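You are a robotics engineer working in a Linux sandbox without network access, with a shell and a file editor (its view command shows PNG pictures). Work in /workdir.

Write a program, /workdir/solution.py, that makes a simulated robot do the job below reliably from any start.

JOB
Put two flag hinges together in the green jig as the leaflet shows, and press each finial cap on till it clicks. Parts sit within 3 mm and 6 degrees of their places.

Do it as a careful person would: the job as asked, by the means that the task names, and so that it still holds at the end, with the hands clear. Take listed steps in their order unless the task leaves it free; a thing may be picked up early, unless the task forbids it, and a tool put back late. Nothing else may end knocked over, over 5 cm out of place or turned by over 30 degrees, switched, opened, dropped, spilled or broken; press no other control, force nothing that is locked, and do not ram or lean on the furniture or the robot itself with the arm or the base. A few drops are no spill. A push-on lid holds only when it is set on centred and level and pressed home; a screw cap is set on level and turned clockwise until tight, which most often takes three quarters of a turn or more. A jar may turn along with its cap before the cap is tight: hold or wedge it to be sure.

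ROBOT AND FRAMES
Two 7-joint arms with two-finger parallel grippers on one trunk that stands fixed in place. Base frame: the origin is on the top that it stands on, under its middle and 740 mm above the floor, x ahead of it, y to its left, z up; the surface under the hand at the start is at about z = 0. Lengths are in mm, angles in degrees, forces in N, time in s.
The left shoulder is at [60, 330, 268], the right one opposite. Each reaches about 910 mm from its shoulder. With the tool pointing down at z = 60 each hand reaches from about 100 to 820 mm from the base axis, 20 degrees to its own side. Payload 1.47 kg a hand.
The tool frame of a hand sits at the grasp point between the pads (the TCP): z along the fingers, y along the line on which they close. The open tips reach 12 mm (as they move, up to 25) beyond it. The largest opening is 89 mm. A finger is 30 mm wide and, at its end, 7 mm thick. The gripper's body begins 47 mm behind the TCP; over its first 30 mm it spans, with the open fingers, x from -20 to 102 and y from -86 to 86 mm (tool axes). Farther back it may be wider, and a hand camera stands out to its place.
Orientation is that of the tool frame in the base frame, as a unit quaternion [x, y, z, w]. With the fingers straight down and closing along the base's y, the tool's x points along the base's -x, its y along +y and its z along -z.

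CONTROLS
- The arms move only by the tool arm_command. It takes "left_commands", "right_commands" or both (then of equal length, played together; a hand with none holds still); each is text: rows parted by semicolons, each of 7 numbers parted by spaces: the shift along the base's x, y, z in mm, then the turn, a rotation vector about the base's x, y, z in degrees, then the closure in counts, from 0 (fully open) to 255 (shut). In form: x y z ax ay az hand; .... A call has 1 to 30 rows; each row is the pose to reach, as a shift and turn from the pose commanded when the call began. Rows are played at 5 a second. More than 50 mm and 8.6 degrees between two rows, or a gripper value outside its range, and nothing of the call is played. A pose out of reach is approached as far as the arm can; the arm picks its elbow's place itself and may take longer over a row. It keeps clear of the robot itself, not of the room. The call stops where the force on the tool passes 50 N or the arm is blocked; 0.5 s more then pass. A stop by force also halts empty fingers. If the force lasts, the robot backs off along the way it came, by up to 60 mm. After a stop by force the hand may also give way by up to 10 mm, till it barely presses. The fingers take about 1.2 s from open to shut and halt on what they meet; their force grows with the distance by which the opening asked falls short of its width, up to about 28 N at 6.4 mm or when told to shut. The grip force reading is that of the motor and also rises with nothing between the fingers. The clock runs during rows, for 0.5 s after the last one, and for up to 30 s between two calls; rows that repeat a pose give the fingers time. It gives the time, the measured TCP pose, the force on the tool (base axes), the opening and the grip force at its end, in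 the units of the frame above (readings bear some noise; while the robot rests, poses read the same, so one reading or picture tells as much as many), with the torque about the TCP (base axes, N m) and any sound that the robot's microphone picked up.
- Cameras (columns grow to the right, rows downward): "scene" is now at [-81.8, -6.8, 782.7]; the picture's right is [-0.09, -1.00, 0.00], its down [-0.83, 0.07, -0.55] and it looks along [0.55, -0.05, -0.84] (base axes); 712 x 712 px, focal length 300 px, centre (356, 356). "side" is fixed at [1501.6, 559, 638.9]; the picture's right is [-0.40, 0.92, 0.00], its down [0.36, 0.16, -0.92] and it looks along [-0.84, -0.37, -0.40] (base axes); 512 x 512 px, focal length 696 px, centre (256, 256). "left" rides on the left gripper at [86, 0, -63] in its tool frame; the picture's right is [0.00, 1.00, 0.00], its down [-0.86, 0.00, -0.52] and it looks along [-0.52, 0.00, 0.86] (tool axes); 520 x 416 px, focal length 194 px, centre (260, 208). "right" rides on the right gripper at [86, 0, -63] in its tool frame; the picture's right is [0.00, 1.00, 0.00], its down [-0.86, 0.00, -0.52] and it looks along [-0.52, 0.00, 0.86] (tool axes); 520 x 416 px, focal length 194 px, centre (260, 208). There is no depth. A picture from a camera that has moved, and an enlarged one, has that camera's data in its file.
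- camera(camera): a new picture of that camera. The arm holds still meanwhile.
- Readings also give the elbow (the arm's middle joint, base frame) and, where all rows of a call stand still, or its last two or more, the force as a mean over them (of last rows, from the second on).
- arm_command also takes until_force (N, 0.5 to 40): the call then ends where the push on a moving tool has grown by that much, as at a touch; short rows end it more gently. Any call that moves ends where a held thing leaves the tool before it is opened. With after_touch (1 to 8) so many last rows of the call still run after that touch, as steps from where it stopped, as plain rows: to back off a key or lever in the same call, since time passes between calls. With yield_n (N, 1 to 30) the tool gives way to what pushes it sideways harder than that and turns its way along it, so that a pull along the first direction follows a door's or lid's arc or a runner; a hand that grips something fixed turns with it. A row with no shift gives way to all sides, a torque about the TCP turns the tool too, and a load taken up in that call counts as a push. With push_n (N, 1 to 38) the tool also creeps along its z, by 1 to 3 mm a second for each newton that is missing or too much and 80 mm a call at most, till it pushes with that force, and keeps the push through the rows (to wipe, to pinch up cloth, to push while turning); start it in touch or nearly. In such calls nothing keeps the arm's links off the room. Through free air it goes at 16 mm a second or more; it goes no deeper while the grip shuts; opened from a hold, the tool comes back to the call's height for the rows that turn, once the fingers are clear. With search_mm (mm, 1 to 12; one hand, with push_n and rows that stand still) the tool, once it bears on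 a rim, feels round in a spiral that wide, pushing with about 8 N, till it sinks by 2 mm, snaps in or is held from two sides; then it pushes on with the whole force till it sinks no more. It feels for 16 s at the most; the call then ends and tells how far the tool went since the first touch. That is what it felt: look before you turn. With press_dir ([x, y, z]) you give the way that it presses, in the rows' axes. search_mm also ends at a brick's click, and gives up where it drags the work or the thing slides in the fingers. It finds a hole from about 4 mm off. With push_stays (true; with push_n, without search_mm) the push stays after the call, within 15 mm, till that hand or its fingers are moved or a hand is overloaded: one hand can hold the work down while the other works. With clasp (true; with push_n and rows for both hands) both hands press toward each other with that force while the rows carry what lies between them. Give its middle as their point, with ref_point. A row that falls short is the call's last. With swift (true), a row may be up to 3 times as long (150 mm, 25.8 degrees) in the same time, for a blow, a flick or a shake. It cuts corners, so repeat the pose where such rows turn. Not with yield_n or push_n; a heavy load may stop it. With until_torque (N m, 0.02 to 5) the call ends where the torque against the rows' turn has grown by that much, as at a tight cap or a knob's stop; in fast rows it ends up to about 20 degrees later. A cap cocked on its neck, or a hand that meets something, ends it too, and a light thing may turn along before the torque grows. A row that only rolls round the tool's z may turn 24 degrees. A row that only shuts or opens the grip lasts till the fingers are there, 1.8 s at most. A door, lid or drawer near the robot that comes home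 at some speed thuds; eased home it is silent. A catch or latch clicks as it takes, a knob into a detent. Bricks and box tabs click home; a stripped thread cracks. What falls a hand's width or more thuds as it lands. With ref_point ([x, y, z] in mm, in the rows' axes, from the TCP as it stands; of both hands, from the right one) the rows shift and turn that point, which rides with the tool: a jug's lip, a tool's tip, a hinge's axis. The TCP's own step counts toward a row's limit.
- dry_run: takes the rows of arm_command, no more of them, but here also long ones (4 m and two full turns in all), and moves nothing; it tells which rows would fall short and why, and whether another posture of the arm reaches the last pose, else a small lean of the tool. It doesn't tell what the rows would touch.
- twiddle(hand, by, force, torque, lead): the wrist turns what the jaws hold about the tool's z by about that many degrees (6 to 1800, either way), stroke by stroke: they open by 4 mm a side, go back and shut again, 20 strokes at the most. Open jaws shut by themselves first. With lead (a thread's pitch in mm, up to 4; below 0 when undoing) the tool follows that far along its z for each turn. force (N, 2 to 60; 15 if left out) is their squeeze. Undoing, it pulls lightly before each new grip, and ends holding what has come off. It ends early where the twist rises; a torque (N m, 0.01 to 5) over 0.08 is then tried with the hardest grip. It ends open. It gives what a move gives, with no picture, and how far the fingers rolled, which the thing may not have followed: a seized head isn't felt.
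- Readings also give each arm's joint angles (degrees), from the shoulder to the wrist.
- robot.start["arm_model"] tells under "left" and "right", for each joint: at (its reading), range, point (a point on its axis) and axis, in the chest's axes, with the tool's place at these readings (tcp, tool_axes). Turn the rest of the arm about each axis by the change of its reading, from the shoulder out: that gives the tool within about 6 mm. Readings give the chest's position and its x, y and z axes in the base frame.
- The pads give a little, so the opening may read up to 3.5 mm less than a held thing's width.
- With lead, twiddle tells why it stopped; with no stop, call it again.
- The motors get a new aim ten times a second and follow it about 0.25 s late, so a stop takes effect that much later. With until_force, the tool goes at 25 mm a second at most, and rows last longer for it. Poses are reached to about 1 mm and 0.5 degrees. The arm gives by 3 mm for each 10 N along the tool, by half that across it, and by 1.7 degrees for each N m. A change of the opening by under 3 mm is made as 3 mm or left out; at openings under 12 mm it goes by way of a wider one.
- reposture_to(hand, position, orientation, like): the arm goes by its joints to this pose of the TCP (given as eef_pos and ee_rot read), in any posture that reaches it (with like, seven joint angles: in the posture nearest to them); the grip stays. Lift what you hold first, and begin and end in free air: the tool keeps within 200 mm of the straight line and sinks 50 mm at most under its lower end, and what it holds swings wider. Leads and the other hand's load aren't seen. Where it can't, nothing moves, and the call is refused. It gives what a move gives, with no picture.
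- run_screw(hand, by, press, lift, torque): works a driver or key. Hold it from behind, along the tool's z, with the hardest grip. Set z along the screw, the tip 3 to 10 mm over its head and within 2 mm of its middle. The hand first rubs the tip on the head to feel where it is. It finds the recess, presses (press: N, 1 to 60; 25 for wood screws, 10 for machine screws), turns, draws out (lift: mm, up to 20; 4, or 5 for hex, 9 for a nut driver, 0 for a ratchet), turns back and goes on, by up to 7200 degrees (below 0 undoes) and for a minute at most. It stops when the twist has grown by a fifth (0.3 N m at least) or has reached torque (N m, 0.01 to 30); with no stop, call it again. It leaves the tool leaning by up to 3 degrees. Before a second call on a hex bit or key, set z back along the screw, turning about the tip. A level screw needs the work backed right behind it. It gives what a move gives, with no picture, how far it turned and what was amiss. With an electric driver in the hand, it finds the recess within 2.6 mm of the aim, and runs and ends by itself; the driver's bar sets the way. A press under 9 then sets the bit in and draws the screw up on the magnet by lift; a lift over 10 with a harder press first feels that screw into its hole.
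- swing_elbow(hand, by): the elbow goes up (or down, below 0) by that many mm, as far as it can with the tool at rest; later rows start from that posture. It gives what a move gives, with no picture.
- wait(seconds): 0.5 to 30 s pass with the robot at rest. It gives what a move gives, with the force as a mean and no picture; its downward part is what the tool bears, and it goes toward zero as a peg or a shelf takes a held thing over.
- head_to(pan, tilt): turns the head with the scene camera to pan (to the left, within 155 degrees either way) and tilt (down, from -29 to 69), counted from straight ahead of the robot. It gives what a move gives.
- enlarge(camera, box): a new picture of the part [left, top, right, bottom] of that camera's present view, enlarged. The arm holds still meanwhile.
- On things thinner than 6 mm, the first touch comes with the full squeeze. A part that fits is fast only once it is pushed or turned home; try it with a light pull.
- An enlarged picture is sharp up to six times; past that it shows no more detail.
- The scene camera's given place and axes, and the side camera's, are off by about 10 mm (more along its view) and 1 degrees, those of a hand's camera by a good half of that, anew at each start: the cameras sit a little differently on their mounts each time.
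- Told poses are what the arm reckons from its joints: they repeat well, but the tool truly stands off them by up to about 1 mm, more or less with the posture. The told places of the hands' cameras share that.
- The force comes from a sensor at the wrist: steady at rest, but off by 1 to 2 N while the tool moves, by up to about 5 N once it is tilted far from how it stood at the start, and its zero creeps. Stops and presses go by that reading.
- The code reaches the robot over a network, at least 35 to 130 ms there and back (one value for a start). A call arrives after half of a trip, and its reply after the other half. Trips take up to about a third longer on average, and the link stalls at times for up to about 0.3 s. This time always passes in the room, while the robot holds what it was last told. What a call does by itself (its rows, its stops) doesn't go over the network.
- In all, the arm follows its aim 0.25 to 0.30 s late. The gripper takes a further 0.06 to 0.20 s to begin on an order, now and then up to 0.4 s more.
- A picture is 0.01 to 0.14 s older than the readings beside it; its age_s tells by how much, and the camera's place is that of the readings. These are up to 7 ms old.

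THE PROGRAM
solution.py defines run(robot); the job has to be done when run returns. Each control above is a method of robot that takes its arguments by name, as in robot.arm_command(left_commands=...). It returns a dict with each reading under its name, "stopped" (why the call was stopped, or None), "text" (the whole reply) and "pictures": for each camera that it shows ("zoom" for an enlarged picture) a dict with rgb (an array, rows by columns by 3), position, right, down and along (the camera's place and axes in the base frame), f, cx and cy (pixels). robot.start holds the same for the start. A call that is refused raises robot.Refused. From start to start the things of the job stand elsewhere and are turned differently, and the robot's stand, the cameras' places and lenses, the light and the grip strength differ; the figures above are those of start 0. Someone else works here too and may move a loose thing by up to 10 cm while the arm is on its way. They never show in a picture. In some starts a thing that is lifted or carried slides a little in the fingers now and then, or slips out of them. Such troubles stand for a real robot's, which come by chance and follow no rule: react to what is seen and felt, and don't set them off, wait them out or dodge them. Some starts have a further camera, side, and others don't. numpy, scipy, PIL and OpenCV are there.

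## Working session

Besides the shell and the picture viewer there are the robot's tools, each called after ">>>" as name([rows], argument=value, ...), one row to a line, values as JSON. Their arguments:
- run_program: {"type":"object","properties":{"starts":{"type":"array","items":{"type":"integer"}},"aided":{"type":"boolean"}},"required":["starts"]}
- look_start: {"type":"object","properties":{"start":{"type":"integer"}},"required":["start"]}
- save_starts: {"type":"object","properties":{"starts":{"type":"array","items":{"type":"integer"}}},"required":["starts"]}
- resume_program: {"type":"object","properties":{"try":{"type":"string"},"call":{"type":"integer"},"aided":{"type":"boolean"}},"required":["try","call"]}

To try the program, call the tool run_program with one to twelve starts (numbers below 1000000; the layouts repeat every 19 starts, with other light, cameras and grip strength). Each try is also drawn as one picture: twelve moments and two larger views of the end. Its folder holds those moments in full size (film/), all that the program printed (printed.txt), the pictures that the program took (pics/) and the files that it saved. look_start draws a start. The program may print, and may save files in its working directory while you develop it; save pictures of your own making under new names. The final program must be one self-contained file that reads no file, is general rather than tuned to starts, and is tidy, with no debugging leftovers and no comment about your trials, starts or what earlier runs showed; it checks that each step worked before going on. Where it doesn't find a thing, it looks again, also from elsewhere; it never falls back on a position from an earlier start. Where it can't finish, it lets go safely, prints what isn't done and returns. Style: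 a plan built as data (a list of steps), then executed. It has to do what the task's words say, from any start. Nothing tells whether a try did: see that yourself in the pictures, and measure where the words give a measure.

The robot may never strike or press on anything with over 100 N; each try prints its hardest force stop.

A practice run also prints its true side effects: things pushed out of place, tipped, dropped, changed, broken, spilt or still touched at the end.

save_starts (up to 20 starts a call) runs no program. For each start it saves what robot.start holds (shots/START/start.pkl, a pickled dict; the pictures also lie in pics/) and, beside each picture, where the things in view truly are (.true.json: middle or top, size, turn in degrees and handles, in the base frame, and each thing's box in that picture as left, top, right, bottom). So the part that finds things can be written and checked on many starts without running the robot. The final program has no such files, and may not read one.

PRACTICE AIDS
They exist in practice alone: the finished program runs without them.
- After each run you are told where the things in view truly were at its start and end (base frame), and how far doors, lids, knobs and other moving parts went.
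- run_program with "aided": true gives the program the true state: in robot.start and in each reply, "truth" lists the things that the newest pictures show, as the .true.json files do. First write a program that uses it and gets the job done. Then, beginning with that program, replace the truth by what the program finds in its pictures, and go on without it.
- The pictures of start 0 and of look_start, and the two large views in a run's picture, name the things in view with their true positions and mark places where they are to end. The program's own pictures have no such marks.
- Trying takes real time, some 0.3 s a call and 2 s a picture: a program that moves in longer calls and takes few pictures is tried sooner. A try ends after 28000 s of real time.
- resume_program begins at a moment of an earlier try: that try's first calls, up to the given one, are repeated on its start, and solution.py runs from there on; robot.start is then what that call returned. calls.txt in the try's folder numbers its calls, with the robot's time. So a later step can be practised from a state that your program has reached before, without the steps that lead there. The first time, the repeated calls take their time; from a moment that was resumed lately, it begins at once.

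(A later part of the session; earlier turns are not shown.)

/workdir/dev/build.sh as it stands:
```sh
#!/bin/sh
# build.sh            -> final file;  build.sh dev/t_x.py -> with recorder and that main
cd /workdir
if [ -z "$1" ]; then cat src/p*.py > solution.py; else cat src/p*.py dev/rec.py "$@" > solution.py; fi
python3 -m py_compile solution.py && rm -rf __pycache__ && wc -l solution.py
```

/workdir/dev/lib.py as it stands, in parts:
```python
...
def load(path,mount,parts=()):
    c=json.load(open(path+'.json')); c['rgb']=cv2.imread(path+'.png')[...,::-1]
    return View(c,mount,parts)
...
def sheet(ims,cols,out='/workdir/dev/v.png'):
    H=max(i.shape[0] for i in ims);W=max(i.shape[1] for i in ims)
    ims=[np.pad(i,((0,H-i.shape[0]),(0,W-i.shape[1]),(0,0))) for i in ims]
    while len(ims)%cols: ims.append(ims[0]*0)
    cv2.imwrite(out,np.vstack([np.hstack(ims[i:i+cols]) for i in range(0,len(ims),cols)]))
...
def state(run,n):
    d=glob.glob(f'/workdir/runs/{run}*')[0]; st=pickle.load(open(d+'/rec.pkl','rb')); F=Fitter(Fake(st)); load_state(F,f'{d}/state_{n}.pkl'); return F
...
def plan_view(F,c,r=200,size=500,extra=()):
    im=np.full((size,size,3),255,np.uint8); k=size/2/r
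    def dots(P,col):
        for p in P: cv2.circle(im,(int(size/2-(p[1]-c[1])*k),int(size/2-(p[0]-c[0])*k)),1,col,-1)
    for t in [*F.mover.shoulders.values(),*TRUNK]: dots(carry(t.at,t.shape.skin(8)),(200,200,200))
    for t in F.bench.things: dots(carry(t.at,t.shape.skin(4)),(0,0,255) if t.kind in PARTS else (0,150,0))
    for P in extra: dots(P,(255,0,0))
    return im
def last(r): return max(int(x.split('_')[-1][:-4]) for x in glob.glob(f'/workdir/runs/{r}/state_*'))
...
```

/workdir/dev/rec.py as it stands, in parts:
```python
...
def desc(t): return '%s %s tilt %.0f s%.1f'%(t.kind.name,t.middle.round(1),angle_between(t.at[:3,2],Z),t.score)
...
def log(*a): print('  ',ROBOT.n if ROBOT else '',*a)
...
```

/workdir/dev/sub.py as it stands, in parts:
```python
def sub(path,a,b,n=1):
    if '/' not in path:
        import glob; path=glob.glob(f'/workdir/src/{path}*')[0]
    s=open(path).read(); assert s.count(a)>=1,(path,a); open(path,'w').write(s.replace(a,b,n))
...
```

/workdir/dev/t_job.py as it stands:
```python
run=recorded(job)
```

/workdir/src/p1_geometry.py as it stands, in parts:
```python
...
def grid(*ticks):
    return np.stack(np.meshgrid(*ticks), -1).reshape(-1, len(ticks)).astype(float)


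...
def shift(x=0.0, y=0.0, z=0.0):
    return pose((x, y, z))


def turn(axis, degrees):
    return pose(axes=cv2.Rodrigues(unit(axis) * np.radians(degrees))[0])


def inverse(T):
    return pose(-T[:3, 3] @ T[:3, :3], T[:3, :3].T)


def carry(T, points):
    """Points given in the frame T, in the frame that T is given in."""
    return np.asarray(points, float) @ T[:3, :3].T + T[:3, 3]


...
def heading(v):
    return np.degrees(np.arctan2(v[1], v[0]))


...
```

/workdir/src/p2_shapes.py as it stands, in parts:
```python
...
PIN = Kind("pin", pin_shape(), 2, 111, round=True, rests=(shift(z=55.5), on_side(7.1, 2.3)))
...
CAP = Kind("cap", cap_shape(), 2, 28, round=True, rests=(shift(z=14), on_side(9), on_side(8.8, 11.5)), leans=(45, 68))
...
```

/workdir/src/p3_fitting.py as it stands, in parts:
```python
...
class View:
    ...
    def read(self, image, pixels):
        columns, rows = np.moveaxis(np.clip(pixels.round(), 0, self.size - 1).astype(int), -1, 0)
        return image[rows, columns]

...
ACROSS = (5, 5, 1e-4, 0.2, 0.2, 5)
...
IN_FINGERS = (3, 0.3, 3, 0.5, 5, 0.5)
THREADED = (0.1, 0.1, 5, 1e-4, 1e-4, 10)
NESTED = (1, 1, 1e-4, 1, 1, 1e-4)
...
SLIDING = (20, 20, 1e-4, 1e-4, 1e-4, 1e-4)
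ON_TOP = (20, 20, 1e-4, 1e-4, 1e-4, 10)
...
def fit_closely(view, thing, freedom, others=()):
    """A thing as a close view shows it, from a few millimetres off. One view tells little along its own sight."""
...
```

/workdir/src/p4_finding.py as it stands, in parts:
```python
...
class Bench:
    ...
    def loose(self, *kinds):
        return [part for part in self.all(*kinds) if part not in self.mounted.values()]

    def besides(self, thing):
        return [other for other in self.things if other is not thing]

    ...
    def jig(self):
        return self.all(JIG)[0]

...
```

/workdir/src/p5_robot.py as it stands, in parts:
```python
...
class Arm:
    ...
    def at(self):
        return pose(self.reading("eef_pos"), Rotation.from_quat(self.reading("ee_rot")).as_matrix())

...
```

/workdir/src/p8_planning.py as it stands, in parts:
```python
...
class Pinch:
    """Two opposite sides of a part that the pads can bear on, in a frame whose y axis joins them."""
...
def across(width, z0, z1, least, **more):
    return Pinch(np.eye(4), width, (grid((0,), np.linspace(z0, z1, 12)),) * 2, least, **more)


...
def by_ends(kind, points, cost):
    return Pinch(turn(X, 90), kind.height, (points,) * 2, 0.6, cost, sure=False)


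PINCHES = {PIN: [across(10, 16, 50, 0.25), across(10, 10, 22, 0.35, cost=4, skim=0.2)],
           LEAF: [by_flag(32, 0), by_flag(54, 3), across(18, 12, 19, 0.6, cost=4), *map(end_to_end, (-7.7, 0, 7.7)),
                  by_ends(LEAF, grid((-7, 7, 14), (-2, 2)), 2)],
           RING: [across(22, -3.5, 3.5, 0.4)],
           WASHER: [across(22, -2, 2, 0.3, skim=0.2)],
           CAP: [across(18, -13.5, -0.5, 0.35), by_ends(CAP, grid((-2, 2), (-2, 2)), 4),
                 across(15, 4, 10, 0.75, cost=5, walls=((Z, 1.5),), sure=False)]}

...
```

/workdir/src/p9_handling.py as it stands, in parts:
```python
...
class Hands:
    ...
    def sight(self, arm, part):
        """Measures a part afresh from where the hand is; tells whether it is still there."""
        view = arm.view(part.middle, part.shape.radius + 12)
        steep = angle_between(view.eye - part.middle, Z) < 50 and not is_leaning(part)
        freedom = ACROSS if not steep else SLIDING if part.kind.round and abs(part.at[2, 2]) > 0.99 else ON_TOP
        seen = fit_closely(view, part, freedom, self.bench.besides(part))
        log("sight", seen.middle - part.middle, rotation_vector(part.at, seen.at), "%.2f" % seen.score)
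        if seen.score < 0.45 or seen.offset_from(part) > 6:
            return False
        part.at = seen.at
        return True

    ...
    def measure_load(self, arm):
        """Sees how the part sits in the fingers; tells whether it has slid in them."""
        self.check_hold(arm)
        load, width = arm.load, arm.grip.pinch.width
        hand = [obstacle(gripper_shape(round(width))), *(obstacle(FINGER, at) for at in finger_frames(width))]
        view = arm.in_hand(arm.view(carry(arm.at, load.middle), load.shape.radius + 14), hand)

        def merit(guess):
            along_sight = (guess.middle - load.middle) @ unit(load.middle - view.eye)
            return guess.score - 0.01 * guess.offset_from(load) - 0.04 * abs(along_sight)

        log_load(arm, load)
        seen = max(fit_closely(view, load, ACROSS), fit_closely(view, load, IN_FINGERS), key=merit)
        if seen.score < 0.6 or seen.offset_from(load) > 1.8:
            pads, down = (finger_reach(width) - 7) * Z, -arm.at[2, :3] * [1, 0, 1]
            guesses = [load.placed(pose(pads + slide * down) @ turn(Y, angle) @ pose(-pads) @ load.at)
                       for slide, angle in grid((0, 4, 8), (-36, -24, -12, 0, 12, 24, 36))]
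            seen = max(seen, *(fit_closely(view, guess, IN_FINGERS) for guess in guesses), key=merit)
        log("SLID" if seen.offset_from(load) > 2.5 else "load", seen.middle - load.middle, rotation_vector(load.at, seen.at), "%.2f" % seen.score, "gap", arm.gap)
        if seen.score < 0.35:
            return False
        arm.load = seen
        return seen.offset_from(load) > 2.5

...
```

```bash
cd /workdir && cat src/p3_fitting.py src/p4_finding.py | tail -c +29001; cat dev/rec.py dev/e_plan.py dev/s.sh dev/o.sh dev/sub.py; grep -n "^def " dev/lib.py
```

```text
ar, blurs=(3, 2, 1.5, 1, 0.8, 0.8))
            part.score = np.mean([strays.merit(part, near) for strays in evidence]) / part.shape.radius
            return part.score

        found = []
        for part in sorted(candidates, key=lambda part: -weigh(part, FREE))[:3]:
            flat = part.placed(squared_up(part, 25))
            self.settle(flat, unit(part.middle - np.mean([view.eye for view in views], 0)), 10)
            weigh(flat, ON_TOP)
            part.at, part.score = squared_up(part, 0), LEANING * part.score
            self.settle(part, -Z, 4)
            may_be_flat = not is_leaning(flat) and is_borne(flat, near)
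            found += [flat] * may_be_flat + [part] * bool(not may_be_flat or part.offset_from(flat) > 3)
        return max((part for part in found if part.score > PART_SEEN and fits_in(part, near)),
                   key=lambda part: part.score, default=None)

    def check_fixtures(self, views):
        for leaflet in self.all(LEAFLET):
            fit(views, {leaflet: (2, 2, 1e-4, 1e-4, 1e-4, 0.1)}, self.things)
        for board in self.all(*BOARDS):
            if in_plain_view(views, board, (), 0.6):
                fit(views, {board: ON_TOP}, self.things)
                if agreement(views, board, self.things) < FIXTURE_SEEN:
                    self.things.remove(board)

    def check_nests(self, views):
        """Sees which holes and pegs hold a part; gives those parts."""
        nested = []
        for top, kind in itertools.product(self.all(*TOPS), PARTS):
            for nest in NESTS.get((top.kind, kind), ()):
                part = Thing(kind, top.at @ pose(nest))
                known = [other for other in self.all(kind) if distance(other.at, part.at) < 6]
                others = [thing for thing in self.things if thing not in known]
                if in_plain_view(views, part, others, 0.6) and not set(known) & {*self.mounted.values()}:
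                    fit(views, {part: NESTED if kind is PIN else SLIDING}, others)
                    there = agreement(views, part, others) > 0.5 and any(has_its_colour(view, part) for view in views)
                    known = [part] * bool(there)
                    self.things = others + known
                nested += known
        return nested

    def check_part(self, views, part, afresh):
        """Measures a part again, if asked afresh with no regard to how it seemed to lie; forgets it if it is gone."""
        self.things.remove(part)
        evidence = [Strays(view, self.things) for view in views]
        guesses = self.guesses(evidence[0], part.middle, part.kind) if afresh else ()
        found = self.best_of(evidence, [part.placed(part.at), *guesses])
        if found:
            part.at, part.score = found.at, found.score
            self.things.append(part)

    def discover(self, views):
        """Adds the parts that account for stray edges."""
        evidence = [Strays(view, self.things) for view in views]
        for first, point in [(i, point) for i, strays in enumerate(evidence) for point in strays.crowds()[:12]]:
            if min(strays.length_round(point) for strays in evidence) > 25:
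                kinds = dict.fromkeys([LEAF, RING, CAP, *self.missing(PARTS)])
                guesses = [guess for kind in kinds for guess in self.guesses(evidence[first], point, kind)]
                part = self.best_of(evidence, guesses)
                if part and in_plain_view(views, part, self.things, 0.6):
                    self.things.append(part)
                    evidence = [Strays(view, self.things) for view in views]

    def update(self, views, doubted=None):
        """Brings what is known of one place up to date with views of it from different sides."""
        self.check_fixtures(views)
        nested = self.check_nests(views)
        for part in self.loose(*PARTS):
            if part not in nested and in_plain_view(views, part, self.things, 0.4 if part is doubted else 0.85):
                self.check_part(views, part, part is doubted)
        self.discover(views)


# ---- development recorder
import pickle, time, contextlib, traceback
np.set_printoptions(precision=1, suppress=True, linewidth=170)
def six(T): return np.r_[T[:3,3],Rotation.from_matrix(T[:3,:3]).as_rotvec(degrees=True)]
class Recorder:
    def __init__(s, robot):
        s._r=robot; s.start=robot.start; s.Refused=robot.Refused; s.n=0; s.f=open('rec.pkl','wb'); s.c=open('cmds.txt','w')
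        pickle.dump(robot.start,s.f); s.truth=None; s.seen={}
    def __getattr__(s, name):
        def call(**kw):
            try: r=getattr(s._r,name)(**kw)
            except s.Refused as e:
                pickle.dump((name,kw,str(e)),s.f); print('REFUSED',name,str(e)[:200]); raise
            s.n+=1
            if r.get('truth'): s.truth=r['truth']; s.seen.update({(t['name'],*np.round(np.array(t['centre'])/4)):t for t in s.truth})
            slim={**r,'pictures':{k:{**p,'rgb':cv2.imencode('.png',p['rgb'],[cv2.IMWRITE_PNG_COMPRESSION,1])[1]} for k,p in r.get('pictures',{}).items()}}
            pickle.dump((name,kw,slim),s.f); s.f.flush()
            h=kw.get('hand') or ('left' if 'left_commands' in kw else 'right' if 'right_commands' in kw else None)
            if h:
                rows=kw.get(h+'_commands','').split(';')
                extra=[l for l in r['text'].split('\n') if not l.startswith(('left','right','time_s','chest','head pan'))]
                print(s.n,r['time_s'],name[:4],h[0],len(rows),rows[-1],{k:v for k,v in kw.items() if k in('until_force','push_n','search_mm','yield_n')} or '','->',r[h+'_eef_pos'],'F',r[h+'_contact_force'],'gap',r[h+'_finger_gap'],r[h+'_gripper_force'],'dq %.0f'%np.abs(np.subtract(kw['like'],r[h+'_joint angles'])).max() if 'like' in kw else '','STOP' if r['stopped'] else '',' '.join(extra)[:400],file=s.c)
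            else: print(s.n,name,kw,file=s.c)
            s.c.flush()
            return r
        return call
def recorded(main):
    def run(robot):
        t=time.time()
        with contextlib.redirect_stdout(open('out.txt','w',buffering=1)):
            try: main(Recorder(robot))
            except Exception: print(traceback.format_exc())
            print('wall %.0f cpu %.0f'%(time.time()-t,time.process_time()))
    return run
KN={'headed hinge pin':PIN,'flag leaf':LEAF,'red thrust ring':RING,'brass washer':WASHER,'black finial cap':CAP,'wooden pin board':PIN_BOARD,'wooden leaf board':LEAF_BOARD,'flag hinge pair leaflet':LEAFLET}
def desc(t): return '%s %s tilt %.0f s%.1f'%(t.kind.name,t.middle.round(1),angle_between(t.at[:3,2],Z),t.score)
def compare(robot,bench):
    for t in bench.things:
        c=[x for x in robot.seen.values() if KN.get(x['name']) is t.kind]
        if c: x=min(c,key=lambda x:np.linalg.norm(x['centre']-t.middle)); print(desc(t),'| off',(t.middle-x['centre']).round(1),'tilt',x.get('tilt'))
        else: print(desc(t))
ROBOT=None
def log(*a): print('  ',ROBOT.n if ROBOT else '',*a)
def log_transfer(t):
    log('transfer',t.arm.side,desc(t.part),'w',t.grip.pinch.width,t.grip.opening,'hold',inverse(t.grip.at)[:3,3],'tilts %.0f %.0f'%tuple(np.sign(s.at[2,0]+1e-6)*angle_between(s.at[:3,2],-Z) for s in(t.pick,t.put)),'cost %.1f'%t.cost,'to',t.end[:3,3].round(),'cpu %.0f'%time.process_time())
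ALLK={k.name:k for k in PARTS+FIXTURES}
def save_state(F):
    b=F.bench; n=F.rig.robot.n
    pickle.dump(dict(things=[(t.kind.name,t.at,t.score) for t in b.things],mounted={SEATS.index(k):b.things.index(t) for k,t in b.mounted.items()},
        errors=[a.mount.error for a in F.rig.arms],closure=[a.closure for a in F.rig.arms],working=[a.side for a in F.mover.working],n=n,extra=getattr(F,'pressed',None),
        parked={a.side:[(t.at,[(s.at,s.half,s.round) for s in t.shape.solids]) for t in v] for a,v in F.mover.parked.items()},
        readings={k:v for k,v in F.rig.readings.items() if k not in('pictures','truth')}),open(f'state_{n}.pkl','wb'))
def load_state(F,path):
    d=pickle.load(open(path,'rb')); b=F.bench
    b.things=[Thing(ALLK[k],a,sc) for k,a,sc in d['things']]; b.mounted={SEATS[k]:b.things[i] for k,i in d['mounted'].items()}
    for a,e,c in zip(F.rig.arms,d['errors'],d['closure']):
        a.mount.error=e; a.closure=c; F.mover.parked[a]=[]
        for at,so in d['parked'][a.side]:
            sh=Shape(1); sh.solids=[Solid(*x) for x in so]; F.mover.parked[a].append(obstacle(sh,at))
    F.rig.readings.update(d['readings']); F.mover.working=[a for a in F.rig.arms if a.side in d['working']]; F.rig.robot.n=d['n']
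    for a in F.rig.arms: a.aim=a.at
def fitter(robot,resume=None):
    global ROBOT
    ROBOT=robot
    if resume: robot.start=pickle.load(open(f'/workdir/runs/{resume[0]}/rec.pkl','rb')); robot.f.seek(0); robot.f.truncate(); pickle.dump({**robot.start,'first':resume[1]},robot.f)
    F=Fitter(robot)
    if resume: load_state(F,f'/workdir/runs/{resume[0]}/state_{resume[1]}.pkl')
    return F
def log_step(F,step):
    print('==',F.rig.robot.n,step.title,F.rig.readings['time_s'])
    if F.bench.all(JIG): F.pressed=PLAN.index(step); save_state(F)
    if step is PLAN[2]: compare(F.rig.robot,F.bench)
def job(robot,resume=None):
    F=fitter(robot,resume); steps=list(PLAN)
    if resume:
        steps=steps[pickle.load(open(f'/workdir/runs/{resume[0]}/state_{resume[1]}.pkl','rb'))['extra'] or resume[2]:]
        F.lookout.examined=set(F.bench.things); F.clicked={s:False for s in F.bench.mounted}
    while steps and perform(F,steps[0]): steps.pop(0)
    F.stand_clear()
    print('RESULT',"Not done: "+steps[0].title if steps else 'ok',F.rig.readings['time_s'],'clicks',F.rig.clicks)
def log_load(arm,load):
    if ROBOT: pickle.dump((ROBOT.n,load.kind.name,load.at,arm.grip.pinch.width),open('loads.pkl','ab'))
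exec(open('/workdir/dev/lib.py').read())
def offline(s):
    for d in sorted(glob.glob('/workdir/runs/*_start*'))[::-1]:
        if int(d.split('start')[-1])%19!=s: continue
        for f in glob.glob(d+'/state_*.pkl'):
            if pickle.load(open(f,'rb'))['extra']==2 or '/012_' in f:
                F=Fitter(Fake(pickle.load(open(d+'/rec.pkl','rb')))); load_state(F,f)
                for a in F.rig.arms:
                    q=F.mover.upright(a,np.sign(a.chain.shoulder[1])*100,0); at=a.chain.forward(q[None])[0][0]
                    F.rig.readings.update({a.side+'_joint angles':q,a.side+'_eef_pos':at[:3,3],a.side+'_ee_rot':Rotation.from_matrix(at[:3,:3]).as_quat()}); F.mover.parked[a]=a.body()
                return F
def pretend(F):
    def carry_out(t,seat=None):
        print(f'{t.arm.side[0]}:{t.part.kind.name[-4:]}{"" if t.goal.depth else "*%g"%t.grip.pinch.width}/{t.cost:.0f}',end=' ',flush=True); t.part.at=t.end; t.part.at=squared_up(t.part,1)
        if t.goal.depth: F.bench.mounted[seat]=t.part
    F.carry_out=carry_out
if __name__=='__main__':
  for s in map(int,sys.argv[1:]):
    F=offline(s); pretend(F); print(s,end=': '); t0=time.time()
    try:
        F.make_room()
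        for seat in SEATS: F.mount(seat)
    except Trouble as e: print('FAIL',e,end=' ')
    print('%.0fs'%(time.time()-t0))
#!/bin/sh
# s.sh RUN : what went amiss
for d in /workdir/runs/$1*; do echo "## $(basename $d) $(grep -c ' transfer ' $d/out.txt) transfers; $(tail -1 $d/out.txt)"; grep -E "Trying|SLID|SEARCHED|RESULT|PROBE|LINE|Error|File " $d/out.txt | sed 's/  */ /g; s/\[ /[/g; s/Trying to //; s/ in its place//' | cut -c1-150 | uniq -c | sed 's/^ *1 //' | head -${2:-14}; grep -oE "^[0-9]+ .*(heard: [a-z ,]*|leant[a-z ]*|left the tool|slid[a-z ]*)" $d/cmds.txt | sed -E 's/^([0-9]+) .*(heard: [a-z ,]*|leant[a-z ]*|left the tool|slid[a-z ]*)/\1 \2/' | tr '\n' ';'; echo; done
#!/bin/sh
# o.sh RUN [grep -v pattern]
cat /workdir/runs/$1*/out.txt | grep -vE "${2:-at grip}" | sed 's/  */ /g; s/\[ /[/g; s/-\?0\. /0 /g' | cut -c1-180
def sub(path,a,b,n=1):
    if '/' not in path:
        import glob; path=glob.glob(f'/workdir/src/{path}*')[0]
    s=open(path).read(); assert s.count(a)>=1,(path,a); open(path,'w').write(s.replace(a,b,n))
def cut(path,a,b,new):
    import glob; path=glob.glob(f'/workdir/src/{path}*')[0]
    s=open(path).read(); i=s.index(a); j=s.index(b,i+1) if b else len(s); open(path,'w').write(s[:i]+new+s[j:])
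5:def load(path,mount,parts=()):
8:def draw(view,things,others=(),k=1,gamma=.8,label=None):
19:def sheet(ims,cols,out='/workdir/dev/v.png'):
24:def six(T): return np.r_[T[:3,3],Rotation.from_matrix(T[:3,:3]).as_rotvec(degrees=True)]
25:def fitdims(views,thing,build,dims,free,blur=1.0,others=()):
42:def show(d): print({k:round(float(v),2) for k,v in d.items()})
43:def truth_of(s):
49:def records(d):
54:def unslim(r): return {**r,'pictures':{k:{**p,'rgb':cv2.imdecode(p['rgb'],1)} for k,p in r.get('pictures',{}).items()}}
58:def views_of(d,want=None):
73:def rundir(s): return sorted(glob.glob(f'/workdir/runs/*_start{s}'))[-1]
74:def calib(V,rig):
83:def true_things(V):
88:def survey_data(s):
106:def at_state(run,n,want=None,state_run=None):
111:def draw_strays(v,things,extra=()):
113:def crop(v,im,p,r,k=1,size=250):
116:def state(run,n):
118:def loads(run,kinds=None):
131:def plan_view(F,c,r=200,size=500,extra=()):
139:def last(r): return max(int(x.split('_')[-1][:-4]) for x in glob.glob(f'/workdir/runs/{r}/state_*'))
140:def why(F,part,goal,top=14):
```

```bash
cd /workdir && sed -n 100,175p dev/lib.py
```

```text
        pickle.dump(([a.mount.error for a in rig.arms],[t.at for t in b.things]),open(f,'wb'))
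    E,A=pickle.load(open(f,'rb'))
    for a,e in zip(rig.arms,E): a.mount.error=e
    for v in T: v.__dict__.pop('free',None)
    b.things=[Thing(k,a) for k,a in zip(FX,A)]
    return b,T,[t for t in TT if KN.get(t['name']) in PARTS]
def at_state(run,n,want=None,state_run=None):
    "Fitter in a saved state, and the run's views on its mounts"
    d=f'/workdir/runs/{run}'; rig,V=views_of(d,want); F=Fitter(rig.robot); load_state(F,f'/workdir/runs/{state_run or run}/state_{n}.pkl')
    for a,b in zip(rig.arms,F.rig.arms): a.mount.error=b.mount.error
    return F,V
def draw_strays(v,things,extra=()):
    S=Strays(v,things); im=draw(v,[*things,*extra]); im[S.edges]=(255,255,0); return im
def crop(v,im,p,r,k=1,size=250):
    c=(v.project(np.array(p,float))+.5)*k-.5; z=size/(2*r*v.scale(np.array(p,float))*k)
    return cv2.warpAffine(im,np.array([[z,0,size/2-z*c[0]],[0,z,size/2-z*c[1]]]),(size,size),flags=cv2.INTER_CUBIC)
def state(run,n):
    d=glob.glob(f'/workdir/runs/{run}*')[0]; st=pickle.load(open(d+'/rec.pkl','rb')); F=Fitter(Fake(st)); load_state(F,f'{d}/state_{n}.pkl'); return F
def loads(run,kinds=None):
    "(n, in-hand view, load, true centre in the tool frame, truth, tool)"
    d=f'/workdir/runs/{run}'; L=[]; f=open(d+'/loads.pkl','rb')
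    while True:
        try: L.append(pickle.load(f))
        except EOFError: break
    L=[l for l in L if not kinds or l[1] in kinds]
    F,V=at_state(run,max(int(x.split('_')[-1][:-4]) for x in glob.glob(d+'/state_*')),{l[0] for l in L}); out=[]
    for n,k,at,w in L:
        v=V[n]; t=Thing(ALLK[k],at); c=[x for x in v.truth or () if KN.get(x['name']) is t.kind]
        x=min(c,key=lambda x:np.linalg.norm(x['centre']-carry(v.tool,t.middle)),default=None)
        out.append((n,v.arm.in_hand(v,[obstacle(gripper_shape(round(w))),*(obstacle(FINGER,a) for a in finger_frames(w))]),t,x and carry(inverse(v.tool),x['centre']),x,v.tool))
    return out
def plan_view(F,c,r=200,size=500,extra=()):
    im=np.full((size,size,3),255,np.uint8); k=size/2/r
    def dots(P,col):
        for p in P: cv2.circle(im,(int(size/2-(p[1]-c[1])*k),int(size/2-(p[0]-c[0])*k)),1,col,-1)
    for t in [*F.mover.shoulders.values(),*TRUNK]: dots(carry(t.at,t.shape.skin(8)),(200,200,200))
    for t in F.bench.things: dots(carry(t.at,t.shape.skin(4)),(0,0,255) if t.kind in PARTS else (0,150,0))
    for P in extra: dots(P,(255,0,0))
    return im
def last(r): return max(int(x.split('_')[-1][:-4]) for x in glob.glob(f'/workdir/runs/{r}/state_*'))
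def why(F,part,goal,top=14):
    from collections import Counter
    grips,pick=F.planner.picks(part,goal); M=F.mover; C=Counter()
    for g in grips:
        at=part.at@g.at; cloud=closing_cloud(g.pinch.width,g.opening)
        for arm in F.rig.arms:
            obs=[M.shoulders[arm],*M.obstacles(arm)]; r=[cloud.room(at[None],[o],3)[0] for o in obs]; i=int(np.argmin(r))
            if cloud.room(at[None],[],3)[0]<-.6: w='table'
            elif r[i]<-.6: w=f'{obs[i].kind.name}{i}'
            elif pick(g,arm): w='OK '+arm.side
            elif not any(True for _ in M.postures(arm,at[None],np.zeros(1))): w='no posture'
            else: w='sweep'
            C[(g.pinch.width,w)]+=1
    print(sorted(C.items()))
```

```bash
cd /workdir && sh dev/build.sh dev/t_job.py && cat > dev/e_x.py <<'E'
exec(open('/workdir/dev/lib.py').read())
F=state('026_start5',last('026_start5'))
for t in F.bench.things: print(desc(t), heading(t.at[:,0]).round(), heading(t.at[:,2]).round())
cap=F.bench.loose(CAP)[0]
sheet([plan_view(F,cap.middle,120),plan_view(F,F.bench.jig.middle,520)],2)
E
python3 dev/e_x.py
```

```text
2585 solution.py
jig [ 335.4 -300.4   41. ] tilt 0 s0.7 135.0 0.0
leaflet [456.9 -63.1 132.7] tilt 0 s0.8 -48.0 -28.0
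pin board [ 543.1 -525.5   16.5] tilt 0 s0.7 -52.0 13.0
leaf board [ 102.4 -133.1   13. ] tilt 0 s0.6 -46.0 -166.0
pin [ 287.7 -252.6   63.5] tilt 0 s0.0 -165.0 0.0
cap [ 483.7 -426.3    8.6] tilt 101 s5.3 -1.0 179.0
pin [ 383.9 -348.5   63.5] tilt 0 s0.0 -180.0 0.0
leaf [ 270.5 -235.    38. ] tilt 0 s0.0 135.0 0.0
leaf [ 399.9 -365.2   38. ] tilt 0 s0.0 -45.0 0.0
thrust ring [ 287.5 -252.    62. ] tilt 0 s0.0 45.0 0.0
thrust ring [ 384.1 -348.8   62. ] tilt 0 s0.0 150.0 0.0
leaf [ 304.5 -269.3   86. ] tilt 0 s0.0 -45.0 0.0
leaf [ 367.6 -332.3   86. ] tilt 0 s0.0 135.0 0.0
washer [ 287.6 -253.2  108. ] tilt 0 s0.0 150.0 0.0
washer [ 384.4 -348.9  108. ] tilt 0 s0.0 135.0 0.0
cap [ 288.  -252.8  125.6] tilt 0 s0.0 -150.0 0.0
```

View /workdir/dev/v.png

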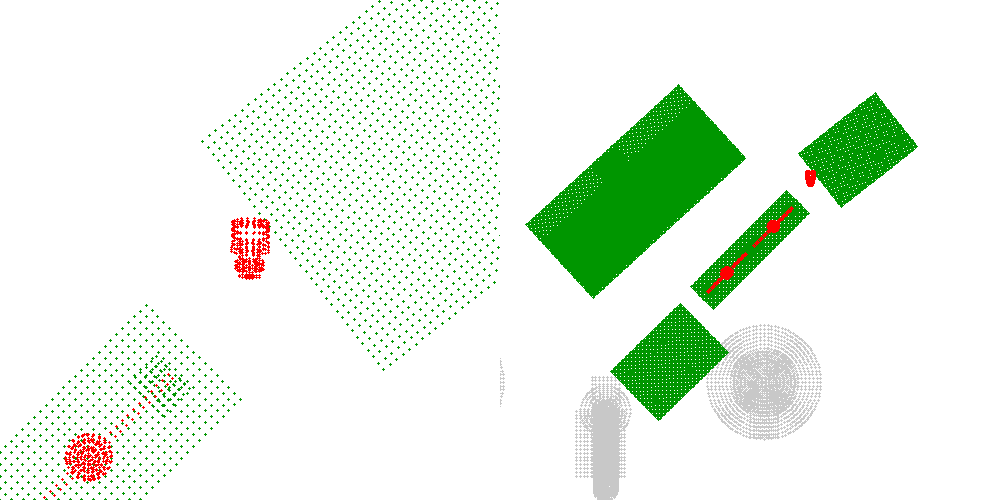

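```bash
cd /workdir && cat > /tmp/ed.py <<'E'
exec(open('/workdir/dev/sub.py').read())
sub('p8','''

PINCHES = {''','''

def rim_to_ball(angle):
    """From the rim of a lying cap to its ball, at some degrees to its axis."""
    at = turn(X, 90 + angle)
    rim, ball = carry(inverse(at), [(0, np.copysign(8.85, angle), -14), 6.5 * Z + 7 * at[:3, 1]])
    sides = tuple(grid((-2, 2), z + np.array([-2, 2])) for z in (rim[2], ball[2]))
    return Pinch(at @ shift(y=(rim + ball)[1] / 2), round(ball[1] - rim[1], 1), sides, 0.6, 6.0, sure=False)


PINCHES = {''')
sub('p8','''by_ends(CAP, grid((-2, 2), (-2, 2)), 4),
                 across(15, 4, 10, 0.75, cost=5, walls=((Z, 1.5),), sure=False)]}''','''by_ends(CAP, grid((-2, 2), (-2, 2)), 4),
                 across(15, 4, 10, 0.75, cost=5, walls=((Z, 1.5),), sure=False), *map(rim_to_ball, (-45, -25, 25, 45))]}''')
sub('p9','''        seen = fit_closely(view, part, freedom, self.bench.besides(part))
        log("sight"''','''        seen = fit_closely(view, part, freedom, self.bench.besides(part))
        if part.kind is PIN and part.at[2, 2] > 0.99:
            seen = max(seen, fit_closely(view, part, SWAYING, self.bench.besides(part)), key=lambda one: one.score)
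        log("sight"''')
E
python3 /tmp/ed.py; sed -i 's/^NESTED = .*/&\nSWAYING = (2, 2, 1e-4, 2, 2, 1e-4)/' src/p3_fitting.py; sh dev/build.sh dev/t_job.py && python3 dev/e_plan.py 5 6; grep -h -B1 -A8 "transfer.* pin " runs/026_start{3,4}/out.txt | cut -c1-170 | head -60; nproc
```

```text
2596 solution.py
5: r:cap*29.3/40 r:pin/6 r:pin/3 l:leaf/9 r:leaf/19 l:ring/10 r:ring/5 r:leaf/18 r:leaf*64.8/43 r:leaf*64.8/32 r:leaf/4 r:sher/7 r:sher/5 r:cap/18 r:cap*18/22 r:cap/17 82s
6: r:ring*22/11 r:pin/5 r:pin/3 l:leaf/9 r:leaf/8 r:ring/8 r:ring/6 r:leaf*64.8/16 r:leaf/5 l:leaf*64.8/49 l:leaf*64.8/30 r:leaf/4 r:sher/6 r:sher/5 l:cap/20 r:cap*28/30 r:cap/20 59s
== 123 put the pin of hinge 1 in its place 299.9
   123 transfer left pin [176.3 170.4  59.5] tilt 0 s0.0 w 10 21 hold [ 8.5  0.  40.3] tilts -15 -15 cost 6.9 to [383. 349.  63.] cpu 160
   126 sight [-0.2  0.7 -0. ] [ 0. -0. -0.] 0.93
   128 sight [-0.7  1.   0. ] [-0.  0.  0.] 0.94
   130 at grip [-0.3 -0.3  0.1 -0.1 -0.1  0.2]
   135 SLID [ 1.9 -0.1 -0.7] [ 0.1  0.7 -0. ] 0.76 gap 9.7
   137 load [ 0. -0.  0.] [ 0.   0.1 -0.1] 0.70 gap 9.7
   138 aim [ 0.2 -0.1 -0.1] 0.84
   140 lowered -0.0 of 9
   143 check [0.4 0.5 0.3] [-0. -0.  0.] 0.80
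== 143 put the pin of hinge 2 in its place 333.2
   143 transfer right pin [138.6 138.3  59.5] tilt 0 s0.0 w 10 21 hold [ 4.3  0.  40.9] tilts -7 -8 cost 6.3 to [287. 253.  63.] cpu 162
   151 sight [ 1.2 -0.2 -0. ] [-0.  0. -0.] 0.80
   153 sight [-0.4 -0.  -0. ] [-0.  0. -0.] 0.83
   155 at grip [-0.1 -0.1  0.2 -0.1  0.1  0. ]
   160 load [-0.7  0.1 -0.6] [-0.2 -0.5  0.2] 0.85 gap 9.9
   161 aim [ 1.3  0.4 -0.6] 0.88
   163 lowered 9.3 of 9
   164 SEARCHED [-1.9 -3.3  0.2]
   167 check [ 0.1 -0.8 -0.2] [-0.  0. -0.] 0.88
--
== 139 put the pin of hinge 1 in its place 350.8
   139 transfer right pin [ 260.6 -503.    59.5] tilt 0 s0.0 w 10 21 hold [ 8.5  0.  40.3] tilts -15 -15 cost 7.6 to [ 274. -231.   64.] cpu 205
   144 sight [-0.  -0.5 -0. ] [-0.  0. -0.] 0.92
   146 sight [-0.6 -0.1 -0. ] [-0.  0. -0.] 0.92
   148 at grip [-0.2  0.4  0.2  0.2 -0.  -0.1]
   153 load [-0.8  0.  -0.5] [ 0.  -0.5 -0.1] 0.83 gap 9.6
   154 aim [ 1.4  0.8 -0.9] 0.83
   156 lowered 0.6 of 9
   159 check [ 0.3  0.4 -0.3] [ 0.1 -0.   0.2] 0.90
== 159 put the pin of hinge 2 in its place 401.6
   159 transfer right pin [ 262.2 -554.    59.5] tilt 1 s0.0 w 10 21 hold [ 8.5  0.  40.3] tilts -14 -15 cost 5.9 to [ 275. -367.   64.] cpu 206
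   162 sight [ 0.6  0.9 -0. ] [0. 0. 0.] 0.82
   164 sight [-0.3 -0.3 -0. ] [0. 0. 0.] 0.83
   166 at grip [-0.1  0.6 -0.3  0.   0.  -0.2]
   170 load [-1.9  0.2 -1.3] [ 0.4  0.1 -0.5] 0.72 gap 10.0
   171 aim [ 1.4  0.9 -0.8] 0.83
   173 lowered 10.1 of 9
   174 SEARCHED [ 3.  -0.9  1.9]
   177 check [ 0.3  0.  -0.2] [0.  0.1 0.1] 0.90
2
```

```bash
cd /workdir && cat > /tmp/ed.py <<'E'
exec(open('/workdir/dev/sub.py').read())
sub('p9','''        if part.kind is PIN and part.at[2, 2] > 0.99:
            seen = max(seen, fit_closely(view, part, SWAYING, self.bench.besides(part)), key=lambda one: one.score)
''','')
sub('p9','''        freedom = ACROSS if not steep else SLIDING if part.kind.round and abs(part.at[2, 2]) > 0.99 else ON_TOP
''','''        upright = part.kind.round and abs(part.at[2, 2]) > 0.99
        freedom = ACROSS if not steep else ON_TOP if not upright else SWAYING if part.kind is PIN else SLIDING
''')
sub('p9','''        seen = max(fit_closely(view, load, ACROSS), fit_closely(view, load, IN_FINGERS), key=merit)
''','''        freedoms = PIVOTING if load.kind is PIN else ACROSS, IN_FINGERS
        seen = max((fit_closely(view, load, freedom) for freedom in freedoms), key=merit)
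''')
sub('p3','THREADED =','PIVOTING = (3, 0.3, 1e-4, 0.5, 5, 1e-4)\nTHREADED =')
E
python3 /tmp/ed.py; sh dev/build.sh dev/t_job.py
```

```text
2597 solution.py
```

>>> run_program(starts=[5,6,9,10,11,12], aided=true)

```text
start 5: the program ran to its end; ended at 1054 s after 509 calls; force stops 0; side effects: none; picture: runs/027_start5/film.png
truly, at the start (base frame, mm): headed hinge pin middle [472.0, -490.0, 60.0], turned -52.0 degrees; flag leaf middle [-55.0, -105.0, 20.0], turned -73.0 degrees; flag leaf middle [334.0, -175.0, 6.0], turned -20.0 degrees; red thrust ring middle [269.0, -322.0, 4.0], turned 17.0 degrees; brass washer middle [535.0, -571.0, 28.0], turned -52.0 degrees; headed hinge pin middle [503.0, -530.0, 60.0], turned -52.0 degrees; flag leaf middle [100.0, 5.0, 27.0], turned -105.0 degrees; flag leaf middle [62.0, -134.0, 32.0], turned -9.0 degrees; red thrust ring middle [427.0, -574.0, 4.0], turned 39.0 degrees; brass washer middle [565.0, -608.0, 28.0], turned -52.0 degrees; black finial cap middle [489.0, -299.0, 9.0], turned -7.0 degrees; black finial cap middle [484.0, -426.0, 9.0], turned 102.0 degrees; flag hinge pair leaflet middle [459.0, -63.0, 133.0], turned -48.0 degrees; wooden pin board middle [544.0, -525.0, 17.0], turned -52.0 degrees
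truly, at the end (base frame, mm): headed hinge pin middle [288.0, -253.0, 64.0], turned 0.0 degrees; flag leaf middle [401.0, -366.0, 38.0], turned -45.0 degrees; flag leaf middle [368.0, -332.0, 86.0], turned 135.0 degrees; red thrust ring middle [288.0, -252.0, 62.0], turned 7.0 degrees; brass washer middle [288.0, -252.0, 108.0], turned -15.0 degrees; headed hinge pin middle [384.0, -349.0, 64.0], turned -19.0 degrees; flag leaf middle [304.0, -269.0, 86.0], turned -45.0 degrees; flag leaf middle [271.0, -236.0, 38.0], turned 135.0 degrees; red thrust ring middle [385.0, -349.0, 62.0], turned -46.0 degrees; brass washer middle [384.0, -349.0, 108.0], turned 15.0 degrees; black finial cap middle [384.0, -349.0, 125.0], turned -95.0 degrees; black finial cap middle [288.0, -253.0, 125.0], turned 1.0 degrees

start 6: the program ran to its end; ended at 1339 s after 570 calls; force stops 0; side effects: none; picture: runs/027_start6/film.png
truly, at the start (base frame, mm): headed hinge pin middle [512.0, -413.0, 60.0], turned -36.0 degrees; flag leaf middle [98.0, -123.0, 32.0], turned 68.0 degrees; flag leaf middle [111.0, -10.0, 27.0], turned -96.0 degrees; red thrust ring middle [383.0, -321.0, 21.0], turned -117.0 degrees; brass washer middle [594.0, -473.0, 28.0], turned -36.0 degrees; headed hinge pin middle [552.0, -442.0, 60.0], turned -36.0 degrees; flag leaf middle [198.0, 75.0, 20.0], turned -15.0 degrees; flag leaf middle [156.0, -262.0, 6.0], turned 6.0 degrees; red thrust ring middle [404.0, -420.0, 4.0], turned 51.0 degrees; brass washer middle [633.0, -501.0, 28.0], turned -36.0 degrees; black finial cap middle [381.0, -183.0, 9.0], turned 78.0 degrees; black finial cap middle [440.0, -349.0, 9.0], turned -66.0 degrees; flag hinge pair leaflet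 middle [600.0, -92.0, 133.0], turned -36.0 degrees; wooden pin board middle [591.0, -427.0, 17.0], turned -36.0 degrees
truly, at the end (base frame, mm): headed hinge pin middle [288.0, -182.0, 64.0], turned 45.0 degrees; flag leaf middle [272.0, -166.0, 38.0], turned 135.0 degrees; flag leaf middle [305.0, -199.0, 86.0], turned -45.0 degrees; red thrust ring middle [384.0, -278.0, 62.0], turned -65.0 degrees; brass washer middle [288.0, -182.0, 108.0], turned -15.0 degrees; headed hinge pin middle [384.0, -278.0, 64.0], turned -1.0 degrees; flag leaf middle [401.0, -295.0, 38.0], turned -45.0 degrees; flag leaf middle [368.0, -261.0, 86.0], turned 134.0 degrees; red thrust ring middle [288.0, -182.0, 62.0], turned 111.0 degrees; brass washer middle [384.0, -278.0, 108.0], turned -15.0 degrees; black finial cap middle [288.0, -182.0, 125.0], turned 137.0 degrees; black finial cap middle [384.0, -278.0, 125.0], turned 103.0 degrees

start 9: the program ran to its end; ended at 636 s after 349 calls; force stops 0; side effects: none; picture: runs/027_start9/film.png
truly, at the start (base frame, mm): headed hinge pin middle [167.0, 165.0, 60.0], turned -134.0 degrees; flag leaf middle [323.0, 457.0, 20.0], turned 68.0 degrees; flag leaf middle [536.0, 558.0, 32.0], turned -54.0 degrees; red thrust ring middle [114.0, 52.0, 20.0], turned -129.0 degrees; brass washer middle [96.0, 92.0, 28.0], turned -134.0 degrees; headed hinge pin middle [132.0, 129.0, 60.0], turned -134.0 degrees; flag leaf middle [565.0, 620.0, 32.0], turned 66.0 degrees; flag leaf middle [478.0, 700.0, 20.0], turned -22.0 degrees; red thrust ring middle [210.0, -21.0, 4.0], turned -107.0 degrees; brass washer middle [63.0, 57.0, 28.0], turned -134.0 degrees; black finial cap middle [141.0, 235.0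, 9.0], turned -133.0 degrees; black finial cap middle [320.0, 206.0, 9.0], turned -100.0 degrees; flag hinge pair leaflet middle [491.0, 79.0, 133.0], turned -132.0 degrees; wooden leaf board middle [483.0, 568.0, 13.0], turned -120.0 degrees; wooden pin board middle [142.0, 89.0, 17.0], turned -134.0 degrees
truly, at the end (base frame, mm): headed hinge pin middle [384.0, 348.0, 64.0], turned -150.0 degrees; flag leaf middle [401.0, 365.0, 38.0], turned 45.0 degrees; flag leaf middle [367.0, 331.0, 86.0], turned -135.0 degrees; red thrust ring middle [384.0, 348.0, 62.0], turned -149.0 degrees; brass washer middle [384.0, 348.0, 108.0], turned 32.0 degrees; headed hinge pin middle [288.0, 252.0, 64.0], turned -165.0 degrees; flag leaf middle [305.0, 269.0, 86.0], turned 45.0 degrees; flag leaf middle [271.0, 235.0, 38.0], turned -135.0 degrees; red thrust ring middle [287.0, 252.0, 62.0], turned 75.0 degrees; brass washer middle [288.0, 252.0, 108.0], turned -164.0 degrees; black finial cap middle [384.0, 348.0, 125.0], turned -56.0 degrees; black finial cap middle [288.0, 252.0, 125.0], turned -21.0 degrees

start 10: the program ran to its end; ended at 934 s after 468 calls; force stops 0; side effects: none; picture: runs/027_start10/film.png
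truly, at the start (base frame, mm): headed hinge pin middle [115.0, 89.0, 60.0], turned -69.0 degrees; flag leaf middle [370.0, 556.0, 20.0], turned 94.0 degrees; flag leaf middle [280.0, 731.0, 20.0], turned 109.0 degrees; red thrust ring middle [363.0, 201.0, 4.0], turned -30.0 degrees; brass washer middle [151.0, -7.0, 28.0], turned -69.0 degrees; headed hinge pin middle [133.0, 42.0, 60.0], turned -69.0 degrees; flag leaf middle [37.0, 516.0, 20.0], turned -45.0 degrees; flag leaf middle [381.0, 316.0, 20.0], turned -145.0 degrees; red thrust ring middle [230.0, 260.0, 4.0], turned -30.0 degrees; brass washer middle [168.0, -52.0, 28.0], turned -69.0 degrees; black finial cap middle [393.0, -48.0, 9.0], turned -100.0 degrees; black finial cap middle [69.0, 68.0, 9.0], turned -77.0 degrees; flag hinge pair leaflet middle [554.0, 298.0, 133.0], turned -96.0 degrees; wooden pin board middle [173.0, 34.0, 17.0], turned -69.0 degrees; wooden leaf board middle [148.0, 531.0, 13.0], turned -108.0 degrees
truly, at the end (base frame, mm): headed hinge pin middle [276.0, 368.0, 64.0], turned -142.0 degrees; flag leaf middle [276.0, 392.0, 38.0], turned 90.0 degrees; flag leaf middle [275.0, 345.0, 86.0], turned -91.0 degrees; red thrust ring middle [276.0, 368.0, 62.0], turned 17.0 degrees; brass washer middle [276.0, 368.0, 108.0], turned 0.0 degrees; headed hinge pin middle [275.0, 232.0, 64.0], turned -76.0 degrees; flag leaf middle [275.0, 255.0, 86.0], turned 90.0 degrees; flag leaf middle [275.0, 208.0, 38.0], turned -90.0 degrees; red thrust ring middle [276.0, 232.0, 62.0], turned 3.0 degrees; brass washer middle [276.0, 231.0, 108.0], turned -90.0 degrees; black finial cap middle [276.0, 368.0, 125.0], turned 51.0 degrees; black finial cap middle [275.0, 232.0, 125.0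], turned -94.0 degrees

start 11: the program ran to its end; ended at 1375 s after 635 calls; force stops 0; side effects: none; picture: runs/027_start11/film.png
truly, at the start (base frame, mm): headed hinge pin middle [458.0, -472.0, 60.0], turned -45.0 degrees; flag leaf middle [166.0, -197.0, 31.0], turned 35.0 degrees; flag leaf middle [61.0, -168.0, 20.0], turned -42.0 degrees; red thrust ring middle [276.0, -373.0, 4.0], turned 107.0 degrees; brass washer middle [530.0, -544.0, 28.0], turned -45.0 degrees; headed hinge pin middle [494.0, -508.0, 60.0], turned -45.0 degrees; flag leaf middle [301.0, -167.0, 6.0], turned -139.0 degrees; flag leaf middle [140.0, 37.0, 20.0], turned -13.0 degrees; red thrust ring middle [584.0, -385.0, 4.0], turned -154.0 degrees; brass washer middle [564.0, -578.0, 28.0], turned -45.0 degrees; black finial cap middle [479.0, -590.0, 9.0], turned -72.0 degrees; black finial cap middle [467.0, -558.0, 9.0], turned -132.0 degrees; flag hinge pair leaflet middle [566.0, -170.0, 133.0], turned -46.0 degrees; wooden leaf board middle [184.0, -84.0, 13.0], turned -57.0 degrees; wooden pin board middle [534.0, -499.0, 17.0], turned -45.0 degrees
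truly, at the end (base frame, mm): headed hinge pin middle [288.0, -252.0, 64.0], turned -57.0 degrees; flag leaf middle [271.0, -235.0, 38.0], turned 135.0 degrees; flag leaf middle [304.0, -269.0, 86.0], turned -46.0 degrees; red thrust ring middle [288.0, -252.0, 62.0], turned 145.0 degrees; brass washer middle [288.0, -252.0, 108.0], turned 17.0 degrees; headed hinge pin middle [384.0, -349.0, 64.0], turned 139.0 degrees; flag leaf middle [368.0, -332.0, 86.0], turned 135.0 degrees; flag leaf middle [401.0, -366.0, 38.0], turned -45.0 degrees; red thrust ring middle [385.0, -349.0, 62.0], turned -121.0 degrees; brass washer middle [385.0, -349.0, 108.0], turned -29.0 degrees; black finial cap middle [288.0, -252.0, 125.0], turned 54.0 degrees; black finial cap middle [384.0, -349.0, 125.0], turned -73.0 degrees

start 12: the program ran to its end; ended at 856 s after 347 calls; force stops 0; side effects: none; picture: runs/027_start12/film.png
truly, at the start (base frame, mm): headed hinge pin middle [153.0, 194.0, 60.0], turned -130.0 degrees; flag leaf middle [480.0, 608.0, 20.0], turned -94.0 degrees; flag leaf middle [491.0, 477.0, 32.0], turned -143.0 degrees; red thrust ring middle [281.0, 423.0, 4.0], turned -70.0 degrees; brass washer middle [88.0, 115.0, 28.0], turned -130.0 degrees; headed hinge pin middle [121.0, 155.0, 60.0], turned -130.0 degrees; flag leaf middle [601.0, 612.0, 20.0], turned 114.0 degrees; flag leaf middle [638.0, 432.0, 20.0], turned -143.0 degrees; red thrust ring middle [67.0, 157.0, 11.0], turned -5.0 degrees; brass washer middle [57.0, 78.0, 28.0], turned -130.0 degrees; black finial cap middle [417.0, 207.0, 9.0], turned 166.0 degrees; black finial cap middle [181.0, -48.0, 9.0], turned -20.0 degrees; flag hinge pair leaflet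 middle [567.0, 145.0, 133.0], turned -129.0 degrees; wooden leaf board middle [515.0, 504.0, 13.0], turned -129.0 degrees; wooden pin board middle [134.0, 116.0, 17.0], turned -130.0 degrees
truly, at the end (base frame, mm): headed hinge pin middle [288.0, 253.0, 64.0], turned -17.0 degrees; flag leaf middle [271.0, 236.0, 38.0], turned -135.0 degrees; flag leaf middle [400.0, 365.0, 38.0], turned 45.0 degrees; red thrust ring middle [384.0, 348.0, 62.0], turned -74.0 degrees; brass washer middle [88.0, 115.0, 28.0], turned -130.0 degrees; headed hinge pin middle [384.0, 349.0, 64.0], turned -151.0 degrees; flag leaf middle [601.0, 612.0, 20.0], turned 114.0 degrees; flag leaf middle [638.0, 432.0, 20.0], turned -143.0 degrees; red thrust ring middle [67.0, 157.0, 11.0], turned -5.0 degrees; brass washer middle [57.0, 78.0, 28.0], turned -130.0 degrees; black finial cap middle [417.0, 207.0, 9.0], turned 166.0 degrees; black finial cap middle [181.0, -48.0, 9.0], turned -20.0 degrees
```

```bash
cd /workdir; sh dev/s.sh 027 16
```

```text
## 027_start10 14 transfers; wall 1339 cpu 279
 212 SEARCHED [0.2 1.3 0.3]
RESULT ok 934.5 clicks 2
434 heard: snap;454 heard: snap;
## 027_start11 20 transfers; wall 1893 cpu 509
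 146 SLID [0.5 0.1 1.8] [-0.1 2.4 -0. ] 0.71 gap 9.6
 165 SLID [2.5 0. 5.7] [-0.1 0.5 0. ] 0.75 gap 10.1
put the pin of hinge 2: the pin is not seen in its place.
      2 put the pin of hinge 2: the pin is not seen where it was.
 464 SLID [-2.4 -0. -0.2] [-0.5 0.6 -0.8] 0.80 gap 64.3
RESULT ok 1374.9 clicks 2
609 heard: snap;623 heard: snap;
## 027_start12 7 transfers; wall 1321 cpu 387
 160 LINE instead it fell short
put the pin of hinge 1: the right arm stopped on its way: it fell short.
 194 SLID [3.2 0. 3.3] [-0. -3. 0.] 0.68 gap 10.0
 196 SLID [1.6 0. -0.5] [0. -1.9 -0. ] 0.66 gap 10.0
 200 SEARCHED [-1.9 2.5 4. ]
 204 SLID [3.8 -0. 0.7] [-0.1 5.4 0. ] 0.64 gap 10.0
 206 SLID [-2.1 0. -2.6] [0.1 4.2 -0. ] 0.73 gap 10.0
 210 SEARCHED [-2.9 1.7 5.4]
 214 SLID [1.4 -0. -1.6] [0.1 3.7 -0.1] 0.71 gap 10.0
 220 SEARCHED [-0.8 1.6 4.8]
 226 SLID [-0.7 -0.2 2.1] [-0.2 8.9 0.1] 0.75 gap 10.0
 228 SLID [-1.8 0.1 0. ] [0.3 3. 0. ] 0.65 gap 10.0
put the pin of hinge 1: the pin does not come to rest where it should.
 288 SLID [-1.5 -0. 3.4] [-0. -2.2 -0.1] 0.79 gap 2.8
 308 SLID [0.5 -0.4 1. ] [0.7 3.8 -0.2] 0.74 gap 18.0
 314 PROBE (0, 3)

## 027_start5 16 transfers; wall 1490 cpu 324
 210 SEARCHED [0.2 1.2 -2.6]
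RESULT ok 1054.0 clicks 2
483 heard: snap;497 heard: snap;
## 027_start6 18 transfers; wall 2071 cpu 690
 194 SLID [1.1 -0.1 0.7] [0.3 1.5 -0. ] 0.83 gap 10.1
 213 SLID [2.1 -0. 1.1] [0.3 3. -0. ] 0.81 gap 10.1
put the upper leaf of hinge 2: the fingers met something on their way to the leaf.
 374 SLID [-0.7 -0.2 2.8] [0.5 0.7 0.6] 0.76 gap 64.8
RESULT ok 1338.9 clicks 2
540 heard: snap;558 heard: snap;
## 027_start9 12 transfers; wall 846 cpu 107
RESULT ok 635.8 clicks 2
320 heard: snap;335 heard: snap;
```

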